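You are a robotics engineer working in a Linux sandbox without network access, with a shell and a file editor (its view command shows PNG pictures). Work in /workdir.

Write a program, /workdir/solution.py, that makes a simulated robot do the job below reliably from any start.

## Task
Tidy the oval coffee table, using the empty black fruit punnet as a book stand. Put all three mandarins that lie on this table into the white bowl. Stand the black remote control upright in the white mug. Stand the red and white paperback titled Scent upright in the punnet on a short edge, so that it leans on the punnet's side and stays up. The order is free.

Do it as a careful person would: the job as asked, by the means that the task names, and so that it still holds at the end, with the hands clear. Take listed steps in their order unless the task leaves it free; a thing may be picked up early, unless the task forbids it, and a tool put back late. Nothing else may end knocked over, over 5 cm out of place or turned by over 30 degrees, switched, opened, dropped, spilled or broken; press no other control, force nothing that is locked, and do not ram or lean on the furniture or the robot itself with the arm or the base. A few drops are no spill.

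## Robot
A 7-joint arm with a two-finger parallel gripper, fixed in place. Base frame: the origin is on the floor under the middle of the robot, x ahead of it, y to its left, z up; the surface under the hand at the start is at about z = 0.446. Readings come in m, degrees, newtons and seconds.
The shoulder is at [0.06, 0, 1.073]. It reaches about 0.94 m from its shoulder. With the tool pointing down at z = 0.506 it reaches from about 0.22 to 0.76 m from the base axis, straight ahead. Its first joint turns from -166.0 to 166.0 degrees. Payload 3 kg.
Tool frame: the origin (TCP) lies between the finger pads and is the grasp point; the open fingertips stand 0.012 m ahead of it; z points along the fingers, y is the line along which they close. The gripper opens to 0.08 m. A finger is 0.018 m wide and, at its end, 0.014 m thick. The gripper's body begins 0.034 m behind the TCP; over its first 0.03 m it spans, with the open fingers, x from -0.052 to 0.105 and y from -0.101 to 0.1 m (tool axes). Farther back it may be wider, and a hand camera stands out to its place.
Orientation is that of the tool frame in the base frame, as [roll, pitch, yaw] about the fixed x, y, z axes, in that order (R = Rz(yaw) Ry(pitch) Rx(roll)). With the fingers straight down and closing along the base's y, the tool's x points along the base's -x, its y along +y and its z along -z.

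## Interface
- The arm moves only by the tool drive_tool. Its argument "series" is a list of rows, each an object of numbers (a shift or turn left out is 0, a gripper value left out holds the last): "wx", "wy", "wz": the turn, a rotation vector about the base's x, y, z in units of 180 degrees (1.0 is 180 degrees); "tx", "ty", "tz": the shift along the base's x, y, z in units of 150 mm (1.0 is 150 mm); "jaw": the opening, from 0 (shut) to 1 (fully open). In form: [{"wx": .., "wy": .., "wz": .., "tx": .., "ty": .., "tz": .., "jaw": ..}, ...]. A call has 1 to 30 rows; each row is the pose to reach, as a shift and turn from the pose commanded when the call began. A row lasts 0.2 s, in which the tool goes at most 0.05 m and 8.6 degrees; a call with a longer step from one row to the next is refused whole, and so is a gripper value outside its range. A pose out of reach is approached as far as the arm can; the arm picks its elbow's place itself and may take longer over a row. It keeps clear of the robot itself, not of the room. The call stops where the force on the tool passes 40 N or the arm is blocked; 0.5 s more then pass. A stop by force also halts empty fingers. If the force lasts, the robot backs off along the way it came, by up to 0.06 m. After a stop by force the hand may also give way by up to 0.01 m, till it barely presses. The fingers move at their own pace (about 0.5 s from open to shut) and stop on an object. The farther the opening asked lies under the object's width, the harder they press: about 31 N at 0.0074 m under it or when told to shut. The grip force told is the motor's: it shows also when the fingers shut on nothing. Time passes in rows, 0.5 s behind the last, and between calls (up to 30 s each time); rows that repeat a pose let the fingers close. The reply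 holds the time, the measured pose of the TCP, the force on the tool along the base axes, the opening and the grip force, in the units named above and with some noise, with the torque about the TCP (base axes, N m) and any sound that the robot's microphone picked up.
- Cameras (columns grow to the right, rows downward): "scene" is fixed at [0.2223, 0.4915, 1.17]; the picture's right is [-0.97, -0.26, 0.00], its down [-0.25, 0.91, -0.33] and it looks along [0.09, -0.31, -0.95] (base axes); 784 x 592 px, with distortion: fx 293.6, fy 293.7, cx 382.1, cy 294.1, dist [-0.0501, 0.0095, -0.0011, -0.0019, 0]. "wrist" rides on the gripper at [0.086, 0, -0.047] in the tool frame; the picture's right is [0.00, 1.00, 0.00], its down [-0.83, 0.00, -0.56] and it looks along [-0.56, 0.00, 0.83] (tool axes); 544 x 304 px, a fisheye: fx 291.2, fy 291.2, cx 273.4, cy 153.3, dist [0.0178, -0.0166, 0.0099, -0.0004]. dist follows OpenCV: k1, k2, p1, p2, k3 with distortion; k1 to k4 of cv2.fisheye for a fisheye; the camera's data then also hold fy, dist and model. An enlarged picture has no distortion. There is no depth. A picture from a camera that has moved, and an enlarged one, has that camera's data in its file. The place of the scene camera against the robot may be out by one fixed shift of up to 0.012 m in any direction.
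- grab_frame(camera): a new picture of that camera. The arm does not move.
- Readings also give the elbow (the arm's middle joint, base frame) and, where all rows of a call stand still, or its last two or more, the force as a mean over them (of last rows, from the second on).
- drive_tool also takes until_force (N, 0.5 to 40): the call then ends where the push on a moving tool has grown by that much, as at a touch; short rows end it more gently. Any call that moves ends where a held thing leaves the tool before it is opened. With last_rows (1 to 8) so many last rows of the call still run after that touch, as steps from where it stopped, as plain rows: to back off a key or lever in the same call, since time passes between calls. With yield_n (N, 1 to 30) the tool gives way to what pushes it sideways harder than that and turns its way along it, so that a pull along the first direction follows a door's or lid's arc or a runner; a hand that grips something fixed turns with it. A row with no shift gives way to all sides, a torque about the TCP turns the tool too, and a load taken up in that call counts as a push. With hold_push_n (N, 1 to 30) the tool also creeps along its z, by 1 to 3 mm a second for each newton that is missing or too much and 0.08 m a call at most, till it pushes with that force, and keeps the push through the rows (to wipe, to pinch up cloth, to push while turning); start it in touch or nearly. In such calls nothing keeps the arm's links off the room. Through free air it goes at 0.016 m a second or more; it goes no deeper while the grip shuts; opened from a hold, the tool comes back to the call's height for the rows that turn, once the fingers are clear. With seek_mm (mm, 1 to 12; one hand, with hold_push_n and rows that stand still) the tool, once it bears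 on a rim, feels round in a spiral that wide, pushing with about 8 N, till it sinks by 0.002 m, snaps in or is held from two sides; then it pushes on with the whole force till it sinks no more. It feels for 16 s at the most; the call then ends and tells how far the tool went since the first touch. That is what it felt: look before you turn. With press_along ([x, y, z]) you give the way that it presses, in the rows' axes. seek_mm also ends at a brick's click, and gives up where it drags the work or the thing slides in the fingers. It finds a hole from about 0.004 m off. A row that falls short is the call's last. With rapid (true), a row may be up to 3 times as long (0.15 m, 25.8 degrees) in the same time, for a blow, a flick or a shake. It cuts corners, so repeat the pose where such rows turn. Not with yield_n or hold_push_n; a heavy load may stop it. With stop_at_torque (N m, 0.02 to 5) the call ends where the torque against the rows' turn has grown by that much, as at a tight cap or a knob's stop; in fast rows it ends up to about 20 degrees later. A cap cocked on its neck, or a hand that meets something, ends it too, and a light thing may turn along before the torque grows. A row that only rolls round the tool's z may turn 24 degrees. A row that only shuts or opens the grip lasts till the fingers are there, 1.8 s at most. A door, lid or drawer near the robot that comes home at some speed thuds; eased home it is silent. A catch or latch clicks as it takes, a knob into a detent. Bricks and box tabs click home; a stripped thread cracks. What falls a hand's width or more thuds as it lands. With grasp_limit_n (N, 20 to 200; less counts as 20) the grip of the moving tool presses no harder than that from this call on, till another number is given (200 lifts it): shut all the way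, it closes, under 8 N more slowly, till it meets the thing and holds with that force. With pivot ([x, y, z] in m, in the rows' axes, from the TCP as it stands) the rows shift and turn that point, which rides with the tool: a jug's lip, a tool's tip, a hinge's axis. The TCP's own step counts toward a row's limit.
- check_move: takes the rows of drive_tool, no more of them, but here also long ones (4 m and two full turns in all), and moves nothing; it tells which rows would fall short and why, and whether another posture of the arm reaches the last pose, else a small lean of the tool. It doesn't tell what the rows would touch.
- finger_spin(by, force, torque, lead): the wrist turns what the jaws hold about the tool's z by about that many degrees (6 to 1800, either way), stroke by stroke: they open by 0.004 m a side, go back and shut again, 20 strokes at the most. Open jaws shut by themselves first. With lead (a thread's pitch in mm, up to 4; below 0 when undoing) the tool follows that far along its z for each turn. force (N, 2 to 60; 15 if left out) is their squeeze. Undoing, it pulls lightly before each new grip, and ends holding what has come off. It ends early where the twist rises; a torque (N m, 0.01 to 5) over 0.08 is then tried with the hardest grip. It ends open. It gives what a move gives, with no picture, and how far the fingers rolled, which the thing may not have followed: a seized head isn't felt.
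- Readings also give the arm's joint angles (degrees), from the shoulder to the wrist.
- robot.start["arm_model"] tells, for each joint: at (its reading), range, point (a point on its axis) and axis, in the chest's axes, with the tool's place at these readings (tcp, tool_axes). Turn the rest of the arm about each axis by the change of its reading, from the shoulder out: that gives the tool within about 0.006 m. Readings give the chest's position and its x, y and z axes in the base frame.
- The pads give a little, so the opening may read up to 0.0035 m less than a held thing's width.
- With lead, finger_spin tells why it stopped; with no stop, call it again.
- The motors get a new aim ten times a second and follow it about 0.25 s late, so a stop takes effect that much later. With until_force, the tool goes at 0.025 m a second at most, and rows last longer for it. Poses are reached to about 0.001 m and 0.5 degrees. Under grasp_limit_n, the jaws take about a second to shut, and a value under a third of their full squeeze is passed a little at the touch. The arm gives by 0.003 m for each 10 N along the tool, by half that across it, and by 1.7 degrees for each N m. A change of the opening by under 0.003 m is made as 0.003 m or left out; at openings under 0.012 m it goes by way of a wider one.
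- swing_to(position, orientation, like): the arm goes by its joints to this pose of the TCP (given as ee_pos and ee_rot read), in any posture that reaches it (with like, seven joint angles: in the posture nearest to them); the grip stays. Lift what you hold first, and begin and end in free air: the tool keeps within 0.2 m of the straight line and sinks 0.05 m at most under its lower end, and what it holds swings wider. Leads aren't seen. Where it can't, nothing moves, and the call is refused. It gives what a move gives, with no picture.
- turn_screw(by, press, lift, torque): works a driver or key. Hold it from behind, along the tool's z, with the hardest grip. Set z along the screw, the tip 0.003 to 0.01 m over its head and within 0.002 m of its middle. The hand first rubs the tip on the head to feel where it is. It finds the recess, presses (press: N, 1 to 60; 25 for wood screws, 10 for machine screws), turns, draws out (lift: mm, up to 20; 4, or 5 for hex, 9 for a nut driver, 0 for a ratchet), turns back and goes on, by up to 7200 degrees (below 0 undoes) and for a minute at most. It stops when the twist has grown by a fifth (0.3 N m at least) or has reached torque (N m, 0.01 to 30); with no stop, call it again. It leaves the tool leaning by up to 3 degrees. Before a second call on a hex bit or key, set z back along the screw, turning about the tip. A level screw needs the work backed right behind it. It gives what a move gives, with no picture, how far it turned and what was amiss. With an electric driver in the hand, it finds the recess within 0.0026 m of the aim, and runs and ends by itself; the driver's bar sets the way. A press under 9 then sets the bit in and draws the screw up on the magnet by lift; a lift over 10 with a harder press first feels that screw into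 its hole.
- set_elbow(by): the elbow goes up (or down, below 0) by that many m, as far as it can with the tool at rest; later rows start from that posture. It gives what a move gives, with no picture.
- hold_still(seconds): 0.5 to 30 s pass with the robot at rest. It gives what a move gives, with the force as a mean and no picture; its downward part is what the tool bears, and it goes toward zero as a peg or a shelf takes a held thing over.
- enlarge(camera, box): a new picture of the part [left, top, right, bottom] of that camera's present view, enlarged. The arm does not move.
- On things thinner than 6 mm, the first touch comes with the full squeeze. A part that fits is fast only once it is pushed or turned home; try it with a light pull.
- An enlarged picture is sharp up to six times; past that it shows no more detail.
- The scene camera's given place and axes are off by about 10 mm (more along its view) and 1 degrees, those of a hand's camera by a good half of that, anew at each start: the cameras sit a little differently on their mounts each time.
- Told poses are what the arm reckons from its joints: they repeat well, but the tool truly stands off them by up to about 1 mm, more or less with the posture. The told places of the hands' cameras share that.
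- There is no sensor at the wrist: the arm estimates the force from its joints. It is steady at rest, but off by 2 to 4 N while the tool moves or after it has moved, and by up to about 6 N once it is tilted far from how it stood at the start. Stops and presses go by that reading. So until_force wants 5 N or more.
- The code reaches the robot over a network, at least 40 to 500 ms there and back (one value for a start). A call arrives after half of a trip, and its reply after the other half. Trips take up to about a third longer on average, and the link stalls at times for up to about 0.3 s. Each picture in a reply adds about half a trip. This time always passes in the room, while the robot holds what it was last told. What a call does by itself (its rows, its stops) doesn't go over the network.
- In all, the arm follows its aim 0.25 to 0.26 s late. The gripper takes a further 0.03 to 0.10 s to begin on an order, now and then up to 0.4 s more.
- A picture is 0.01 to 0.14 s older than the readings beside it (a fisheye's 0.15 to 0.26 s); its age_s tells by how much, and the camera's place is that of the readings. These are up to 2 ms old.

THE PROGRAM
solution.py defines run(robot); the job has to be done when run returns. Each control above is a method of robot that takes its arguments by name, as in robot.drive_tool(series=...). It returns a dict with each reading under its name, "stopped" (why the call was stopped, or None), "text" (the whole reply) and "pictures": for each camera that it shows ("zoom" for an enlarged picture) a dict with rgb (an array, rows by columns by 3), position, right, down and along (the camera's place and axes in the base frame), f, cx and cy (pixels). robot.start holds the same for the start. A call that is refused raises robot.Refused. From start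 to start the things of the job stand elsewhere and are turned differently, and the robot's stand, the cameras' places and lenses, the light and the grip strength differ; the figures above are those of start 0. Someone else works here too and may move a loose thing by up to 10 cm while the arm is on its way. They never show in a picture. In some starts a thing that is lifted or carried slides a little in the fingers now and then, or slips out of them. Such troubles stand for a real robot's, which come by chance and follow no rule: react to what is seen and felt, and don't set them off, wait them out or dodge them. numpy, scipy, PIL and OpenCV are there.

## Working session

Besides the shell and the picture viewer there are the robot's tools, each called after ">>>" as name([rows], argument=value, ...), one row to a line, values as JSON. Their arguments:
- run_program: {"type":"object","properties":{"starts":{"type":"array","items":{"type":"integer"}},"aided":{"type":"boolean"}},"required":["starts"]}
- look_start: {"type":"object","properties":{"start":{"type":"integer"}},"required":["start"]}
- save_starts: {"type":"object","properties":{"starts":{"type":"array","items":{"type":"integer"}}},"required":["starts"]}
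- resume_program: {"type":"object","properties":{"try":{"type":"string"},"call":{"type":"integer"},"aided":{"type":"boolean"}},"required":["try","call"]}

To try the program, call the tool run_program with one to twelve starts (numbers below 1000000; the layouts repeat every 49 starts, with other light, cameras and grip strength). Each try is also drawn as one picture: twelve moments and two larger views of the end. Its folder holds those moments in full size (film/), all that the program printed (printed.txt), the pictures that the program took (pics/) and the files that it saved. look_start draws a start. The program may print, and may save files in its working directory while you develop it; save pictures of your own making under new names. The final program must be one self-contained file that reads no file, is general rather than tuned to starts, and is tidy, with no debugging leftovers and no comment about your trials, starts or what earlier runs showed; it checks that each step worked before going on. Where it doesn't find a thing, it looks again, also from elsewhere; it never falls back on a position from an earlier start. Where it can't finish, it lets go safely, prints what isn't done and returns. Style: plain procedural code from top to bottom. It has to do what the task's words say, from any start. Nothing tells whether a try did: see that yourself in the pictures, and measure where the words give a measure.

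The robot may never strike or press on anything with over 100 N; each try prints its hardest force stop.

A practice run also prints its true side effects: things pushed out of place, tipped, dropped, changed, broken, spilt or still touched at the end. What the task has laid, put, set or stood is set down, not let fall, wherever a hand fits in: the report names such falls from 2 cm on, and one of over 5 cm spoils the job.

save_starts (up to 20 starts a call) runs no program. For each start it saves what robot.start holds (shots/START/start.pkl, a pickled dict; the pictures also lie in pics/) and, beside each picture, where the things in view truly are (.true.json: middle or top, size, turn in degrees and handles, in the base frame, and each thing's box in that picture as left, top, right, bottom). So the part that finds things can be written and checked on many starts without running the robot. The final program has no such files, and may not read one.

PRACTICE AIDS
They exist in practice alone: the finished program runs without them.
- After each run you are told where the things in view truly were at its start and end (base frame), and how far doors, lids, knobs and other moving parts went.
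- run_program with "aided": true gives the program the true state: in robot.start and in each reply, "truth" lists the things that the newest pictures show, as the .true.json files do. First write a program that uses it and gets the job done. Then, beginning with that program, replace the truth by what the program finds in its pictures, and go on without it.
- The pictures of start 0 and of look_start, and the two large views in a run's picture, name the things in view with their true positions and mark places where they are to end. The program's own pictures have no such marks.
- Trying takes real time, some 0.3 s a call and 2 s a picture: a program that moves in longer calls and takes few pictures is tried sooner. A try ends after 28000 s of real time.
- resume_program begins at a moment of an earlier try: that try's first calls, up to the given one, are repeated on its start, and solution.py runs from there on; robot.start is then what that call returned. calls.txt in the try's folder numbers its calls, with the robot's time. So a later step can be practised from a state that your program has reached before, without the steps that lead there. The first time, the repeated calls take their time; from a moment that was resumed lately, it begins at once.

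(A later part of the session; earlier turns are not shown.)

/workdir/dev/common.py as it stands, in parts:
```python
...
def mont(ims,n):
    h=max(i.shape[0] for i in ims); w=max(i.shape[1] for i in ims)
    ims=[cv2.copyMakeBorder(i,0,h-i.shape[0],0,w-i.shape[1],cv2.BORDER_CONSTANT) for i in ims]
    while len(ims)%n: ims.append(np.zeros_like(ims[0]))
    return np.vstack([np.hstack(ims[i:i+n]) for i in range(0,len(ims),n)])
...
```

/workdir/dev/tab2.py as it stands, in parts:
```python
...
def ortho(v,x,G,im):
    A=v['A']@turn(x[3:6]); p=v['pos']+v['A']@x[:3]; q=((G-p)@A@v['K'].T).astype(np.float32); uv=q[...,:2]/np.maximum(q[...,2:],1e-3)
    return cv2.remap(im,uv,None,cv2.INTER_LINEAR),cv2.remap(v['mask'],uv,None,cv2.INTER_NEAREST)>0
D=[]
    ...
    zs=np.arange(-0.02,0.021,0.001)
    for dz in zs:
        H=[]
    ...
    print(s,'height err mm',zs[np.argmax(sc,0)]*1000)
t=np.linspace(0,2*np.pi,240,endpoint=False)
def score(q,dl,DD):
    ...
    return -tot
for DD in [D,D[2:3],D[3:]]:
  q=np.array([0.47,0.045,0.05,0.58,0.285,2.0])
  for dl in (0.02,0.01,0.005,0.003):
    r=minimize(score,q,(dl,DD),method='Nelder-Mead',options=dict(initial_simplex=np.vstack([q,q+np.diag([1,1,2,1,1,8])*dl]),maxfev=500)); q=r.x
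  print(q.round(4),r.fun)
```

```bash
cd /workdir/dev; python - <<'E'
s=open('tab2.py').read()
s=s.replace("    for dz in zs:","    for dz in zs[:1]:").replace("q=np.array([0.47,0.045,0.05,0.58,0.285,2.0])","q=np.array([0.45,0.04,0.065,0.61,0.285,2.0])").replace("(0.02,0.01,0.005,0.003)","(0.008,0.005,0.003)")
s+='''
  if len(DD)==4: Q=q
ims=[]
for V,x,c,u,w in D[2:]:
    G=c+Q[0]*u+Q[1]*w+np.arange(-0.72,0.72,0.001)[None,:,None]*u-np.arange(-0.34,0.34,0.001)[:,None,None]*w
    O=[ortho(v,x,G,v['rgb'].astype(np.float32)) for v in V[:5]]
    med=np.nan_to_num(np.nanmedian(np.array([np.where(m[...,None],o,np.nan) for o,m in O]),0)); im=np.clip(med*1.3,0,255).astype(np.uint8)[:,:,::-1].copy()
    cv2.ellipse(im,(720,340),(int(Q[3]*1000),int(Q[4]*1000)),-np.degrees(Q[2]),0,360,(255,255,0),1); ims.append(im)
cv2.imwrite('/workdir/view/a.jpg',mont(ims,1))
'''
open('tab3.py','w').write(s)
E
python tab3.py 2>&1 | grep '^\['
```

```text
[0.4583 0.0395 0.0756 0.6132 0.2851 2.0205] -1504.32666015625
[0.4535 0.039  0.0558 0.6157 0.2876 2.0269] -413.3778991699219
[0.4966 0.0365 0.0568 0.5895 0.2843 2.1508] -423.0696105957031
```

View /workdir/view/a.jpg

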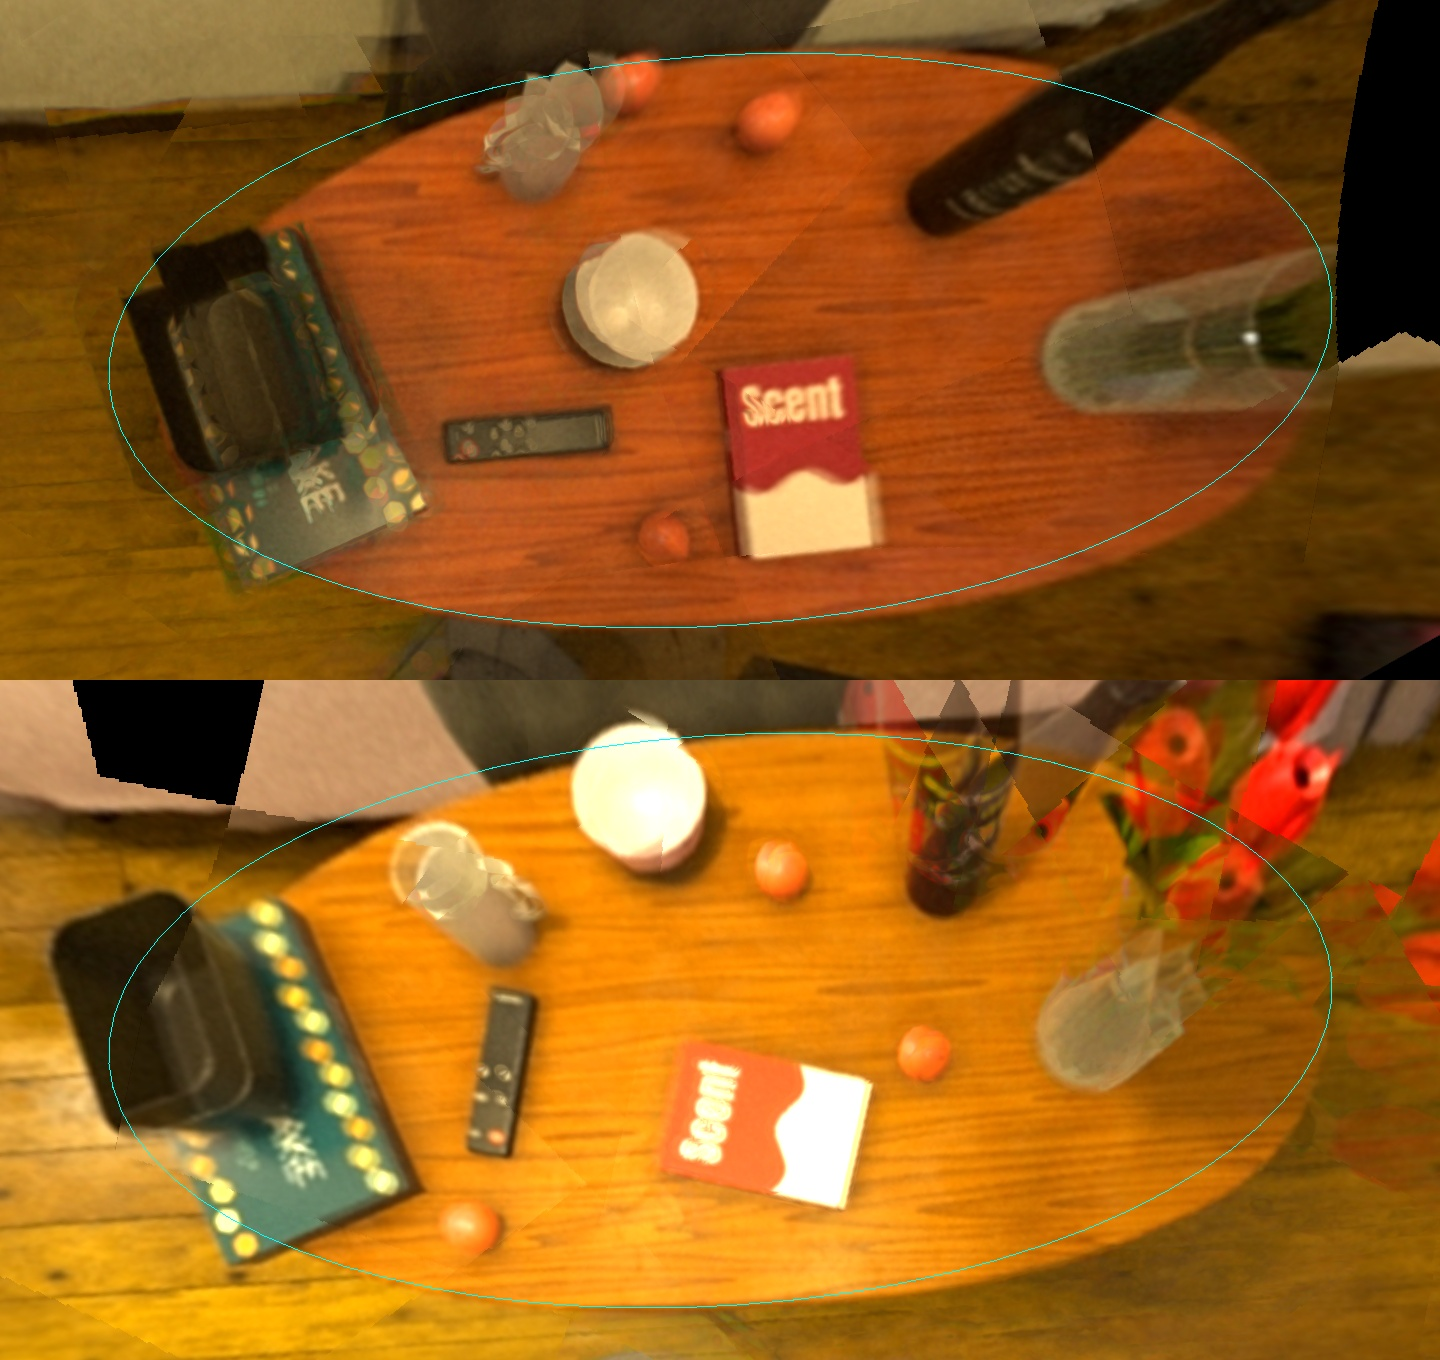

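```bash
cd /workdir/dev; sed -i 's/q=np.array(\[0.45,0.04,0.065,0.61,0.285,2.0\])/q=np.array([0.52,0.04,0.055,0.56,0.285,N0])/; s/(0.008,0.005,0.003)/(0.005,0.003,0.002)/; s/\[1,1,2,1,1,8\]/[1,1,2,1,1,NS]/; s/^D=\[\]/D=[];N0=float(sys.argv[1]);NS=float(sys.argv[2])/' tab3.py; python tab3.py 2.1 8 2>&1 | grep '^\['; python tab3.py 2 0 2>&1 | grep '^\['
```

```text
[0.523  0.0407 0.0474 0.5576 0.2836 2.1225] -1498.4237060546875
[0.5167 0.0403 0.0569 0.5657 0.2853 2.1069] -366.0907897949219
[0.5288 0.0416 0.0476 0.5517 0.2849 2.145 ] -419.7924499511719
[0.5213 0.041  0.0369 0.5677 0.285  2.    ] -1483.69677734375
[0.523  0.0425 0.0315 0.5662 0.2843 2.    ] -371.87396240234375
[0.5366 0.0428 0.0356 0.5621 0.2844 2.    ] -417.9194641113281
```

View /workdir/view/a.jpg

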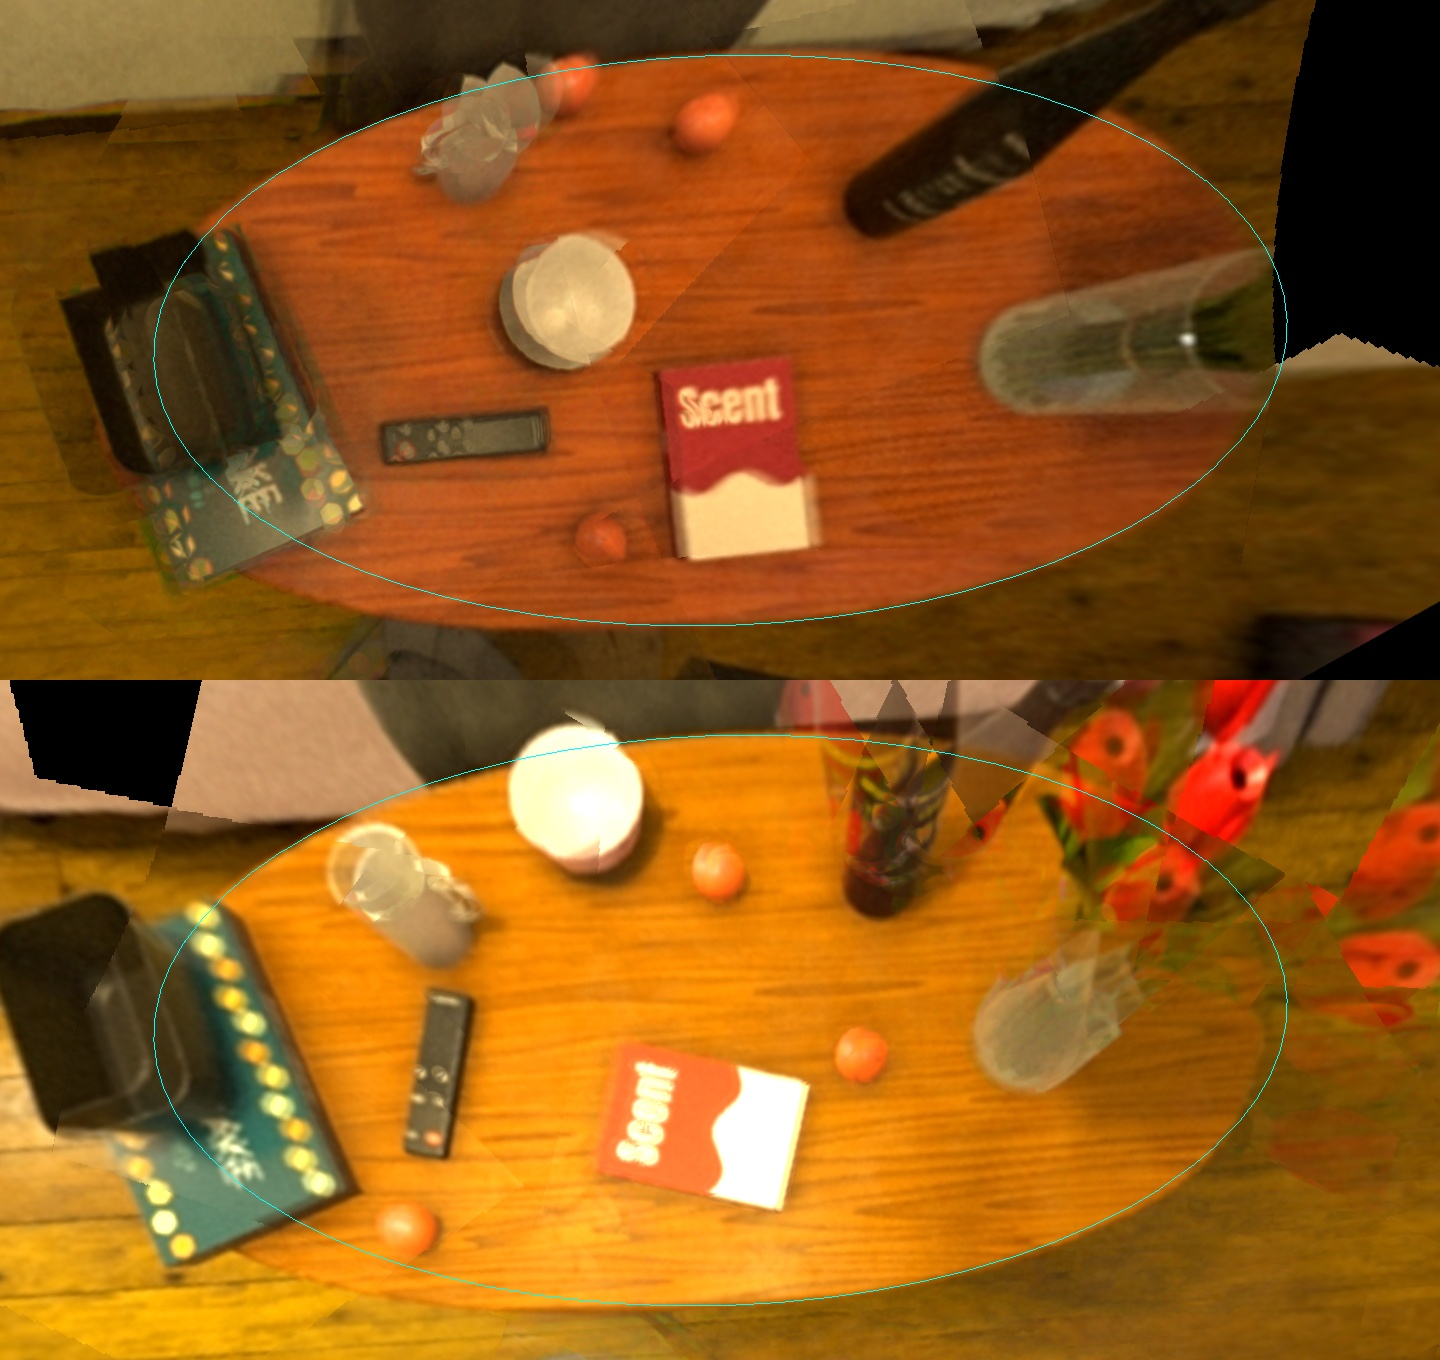

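```bash
cd /workdir/dev; python - <<'E'
s=open('tab3.py').read()
a=s.index("for DD in [D,"); b=s.index("ims=[]")
s=s[:a]+'''R=[]
for n0 in (2.2,2.4,2.6):
  for y0 in (0.05,0.08):
    q=np.array([0.488,0.04,y0,0.59,0.285,n0])
    for dl in (0.005,0.003):
        r=minimize(score,q,(dl,D),method='Nelder-Mead',options=dict(initial_simplex=np.vstack([q,q+np.diag([1,1,2,1,1,8])*dl]),maxfev=250)); q=r.x
    print(q.round(4),r.fun); R.append((r.fun,*q))
Q=min(R)[1:]
'''+s[b:].replace("cv2.ellipse(im,(720,340),(int(Q[3]*1000),int(Q[4]*1000)),-np.degrees(Q[2]),0,360,(255,255,0),1)","e=2/Q[5]; P=np.c_[Q[3]*np.sign(np.cos(t))*abs(np.cos(t))**e,Q[4]*np.sign(np.sin(t))*abs(np.sin(t))**e]@np.array([[np.cos(Q[2]),np.sin(Q[2])],[-np.sin(Q[2]),np.cos(Q[2])]]); [cv2.circle(im,(int(720+p[0]*1000),int(340-p[1]*1000)),1,(255,255,0),-1) for p in P]")
open('tab4.py','w').write(s)
E
python tab4.py 2 0 2>&1 | grep '^\['; python -c "
import cv2; i=cv2.imread('/workdir/view/a.jpg'); cv2.imwrite('/workdir/view/a.jpg',i[:680])"
```

```text
[0.4886 0.036  0.0627 0.5764 0.2831 2.343 ] -1636.1064453125
[0.4935 0.0363 0.076  0.5882 0.2836 2.2363] -1596.226318359375
[0.4884 0.0376 0.0626 0.5698 0.2816 2.5027] -1631.606689453125
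[0.5072 0.0365 0.0924 0.5766 0.2829 2.2554] -1630.260498046875
[0.4985 0.0383 0.0769 0.5663 0.2793 2.5825] -1594.8089599609375
[0.5    0.0383 0.0797 0.5659 0.2802 2.5807] -1595.524658203125
```

View /workdir/view/a.jpg

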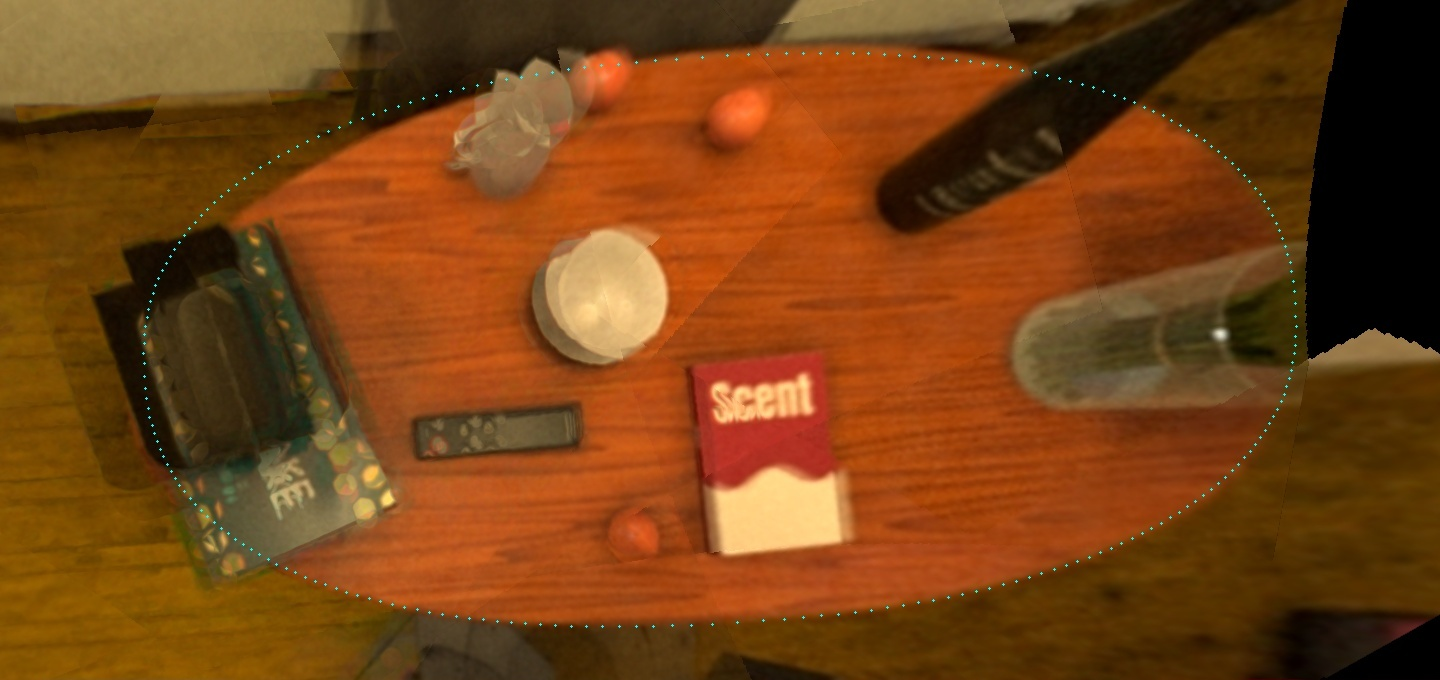

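```bash
cd /workdir/dev; python - <<'E'
s=open('tab3.py').read()
a=s.index("t=np.linspace")
s=s[:a]+'''
t=np.radians(np.arange(0,360,2)); yaw=0.08; R=np.array([[np.cos(yaw),np.sin(yaw)],[-np.sin(yaw),np.cos(yaw)]])
P=np.c_[0.585*np.cos(t),0.29*np.sin(t)]; N=np.c_[np.cos(t)/0.585,np.sin(t)/0.29]; N/=np.linalg.norm(N,axis=1,keepdims=True); off=np.arange(-0.05,0.05,0.001)
E=0
for V,x,c,u,w in D:
    G=c+((P[None]+N[None]*off[:,None,None])@R+[0.495,0.038])@np.array([u,w]); num=0;den=0
    for v in V:
        o,m=ortho(v,x,G,v['L']); o=cv2.GaussianBlur(o,(0,0),0.7); dd=np.linalg.norm(o[4:]-o[:-4],axis=2); mm=m[4:]&m[:-4]; num=num+dd/(dd+0.2)*mm; den=den+mm
    E=E+num/(den+0.5)
E=E/4; off=off[2:-2]
acc=E[:,0].copy(); back=[]; pen=0.012*(np.arange(len(off))[:,None]-np.arange(len(off)))**2
for k in range(1,len(t)): m=acc[None]-pen; back.append(m.argmax(1)); acc=m.max(1)+E[:,k]
path=[acc.argmax()]
for b in back[::-1]: path.insert(0,b[path[0]])
im=cv2.cvtColor(np.clip(E*400,0,255).astype(np.uint8),cv2.COLOR_GRAY2BGR); im=cv2.resize(im,None,fx=8,fy=4,interpolation=cv2.INTER_NEAREST)
for k,p in enumerate(path): cv2.circle(im,(k*8+4,p*4+2),1,(0,0,255),-1)
cv2.imwrite('/workdir/view/a.jpg',im); X=P+N*off[path][:,None]; np.save('/workdir/dev/outline.npy',X)
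sel=~((t>np.radians(140))&(t<np.radians(222)))
def res(q,n):
    c,s=np.cos(q[2]),np.sin(q[2]); L=(X[sel]-q[:2])@np.array([[c,-s],[s,c]]); e=n or q[5]; r=((abs(L)/q[3:5])**e).sum(1)**(1/e); return (r-1)*np.linalg.norm(L,axis=1)
for n in (2,None):
    r=least_squares(res,[0,0,0,0.585,0.285,2.2],args=(n,),loss='soft_l1',f_scale=0.002); print(r.x.round(4),(r.fun[::5]*1000).round())
'''
open('tab5.py','w').write(s)
E
python tab5.py 2 0 2>&1 | grep -v height
```

```text
[ 0.0114 -0.0056 -0.0079  0.5867  0.2902  2.2   ] [-27. -21. -14.  -4.  -0.   2.   9.   5.   2.   1.  -0.  -1.  -2.  -1.
   1.  11.   6.  -6. -14. -13. -10.  -7.  -3.   5.   9.   4.   0.   3.]
[ 0.0136 -0.0052 -0.01    0.5733  0.2853  2.1529] [-17. -13. -11.  -5.  -3.  -1.   9.   7.   6.   6.   3.   0.  -3.  -3.
  -0.  11.   7.  -3. -10.  -8.  -6.  -6.  -4.   2.   6.   2.   4.  12.]
```

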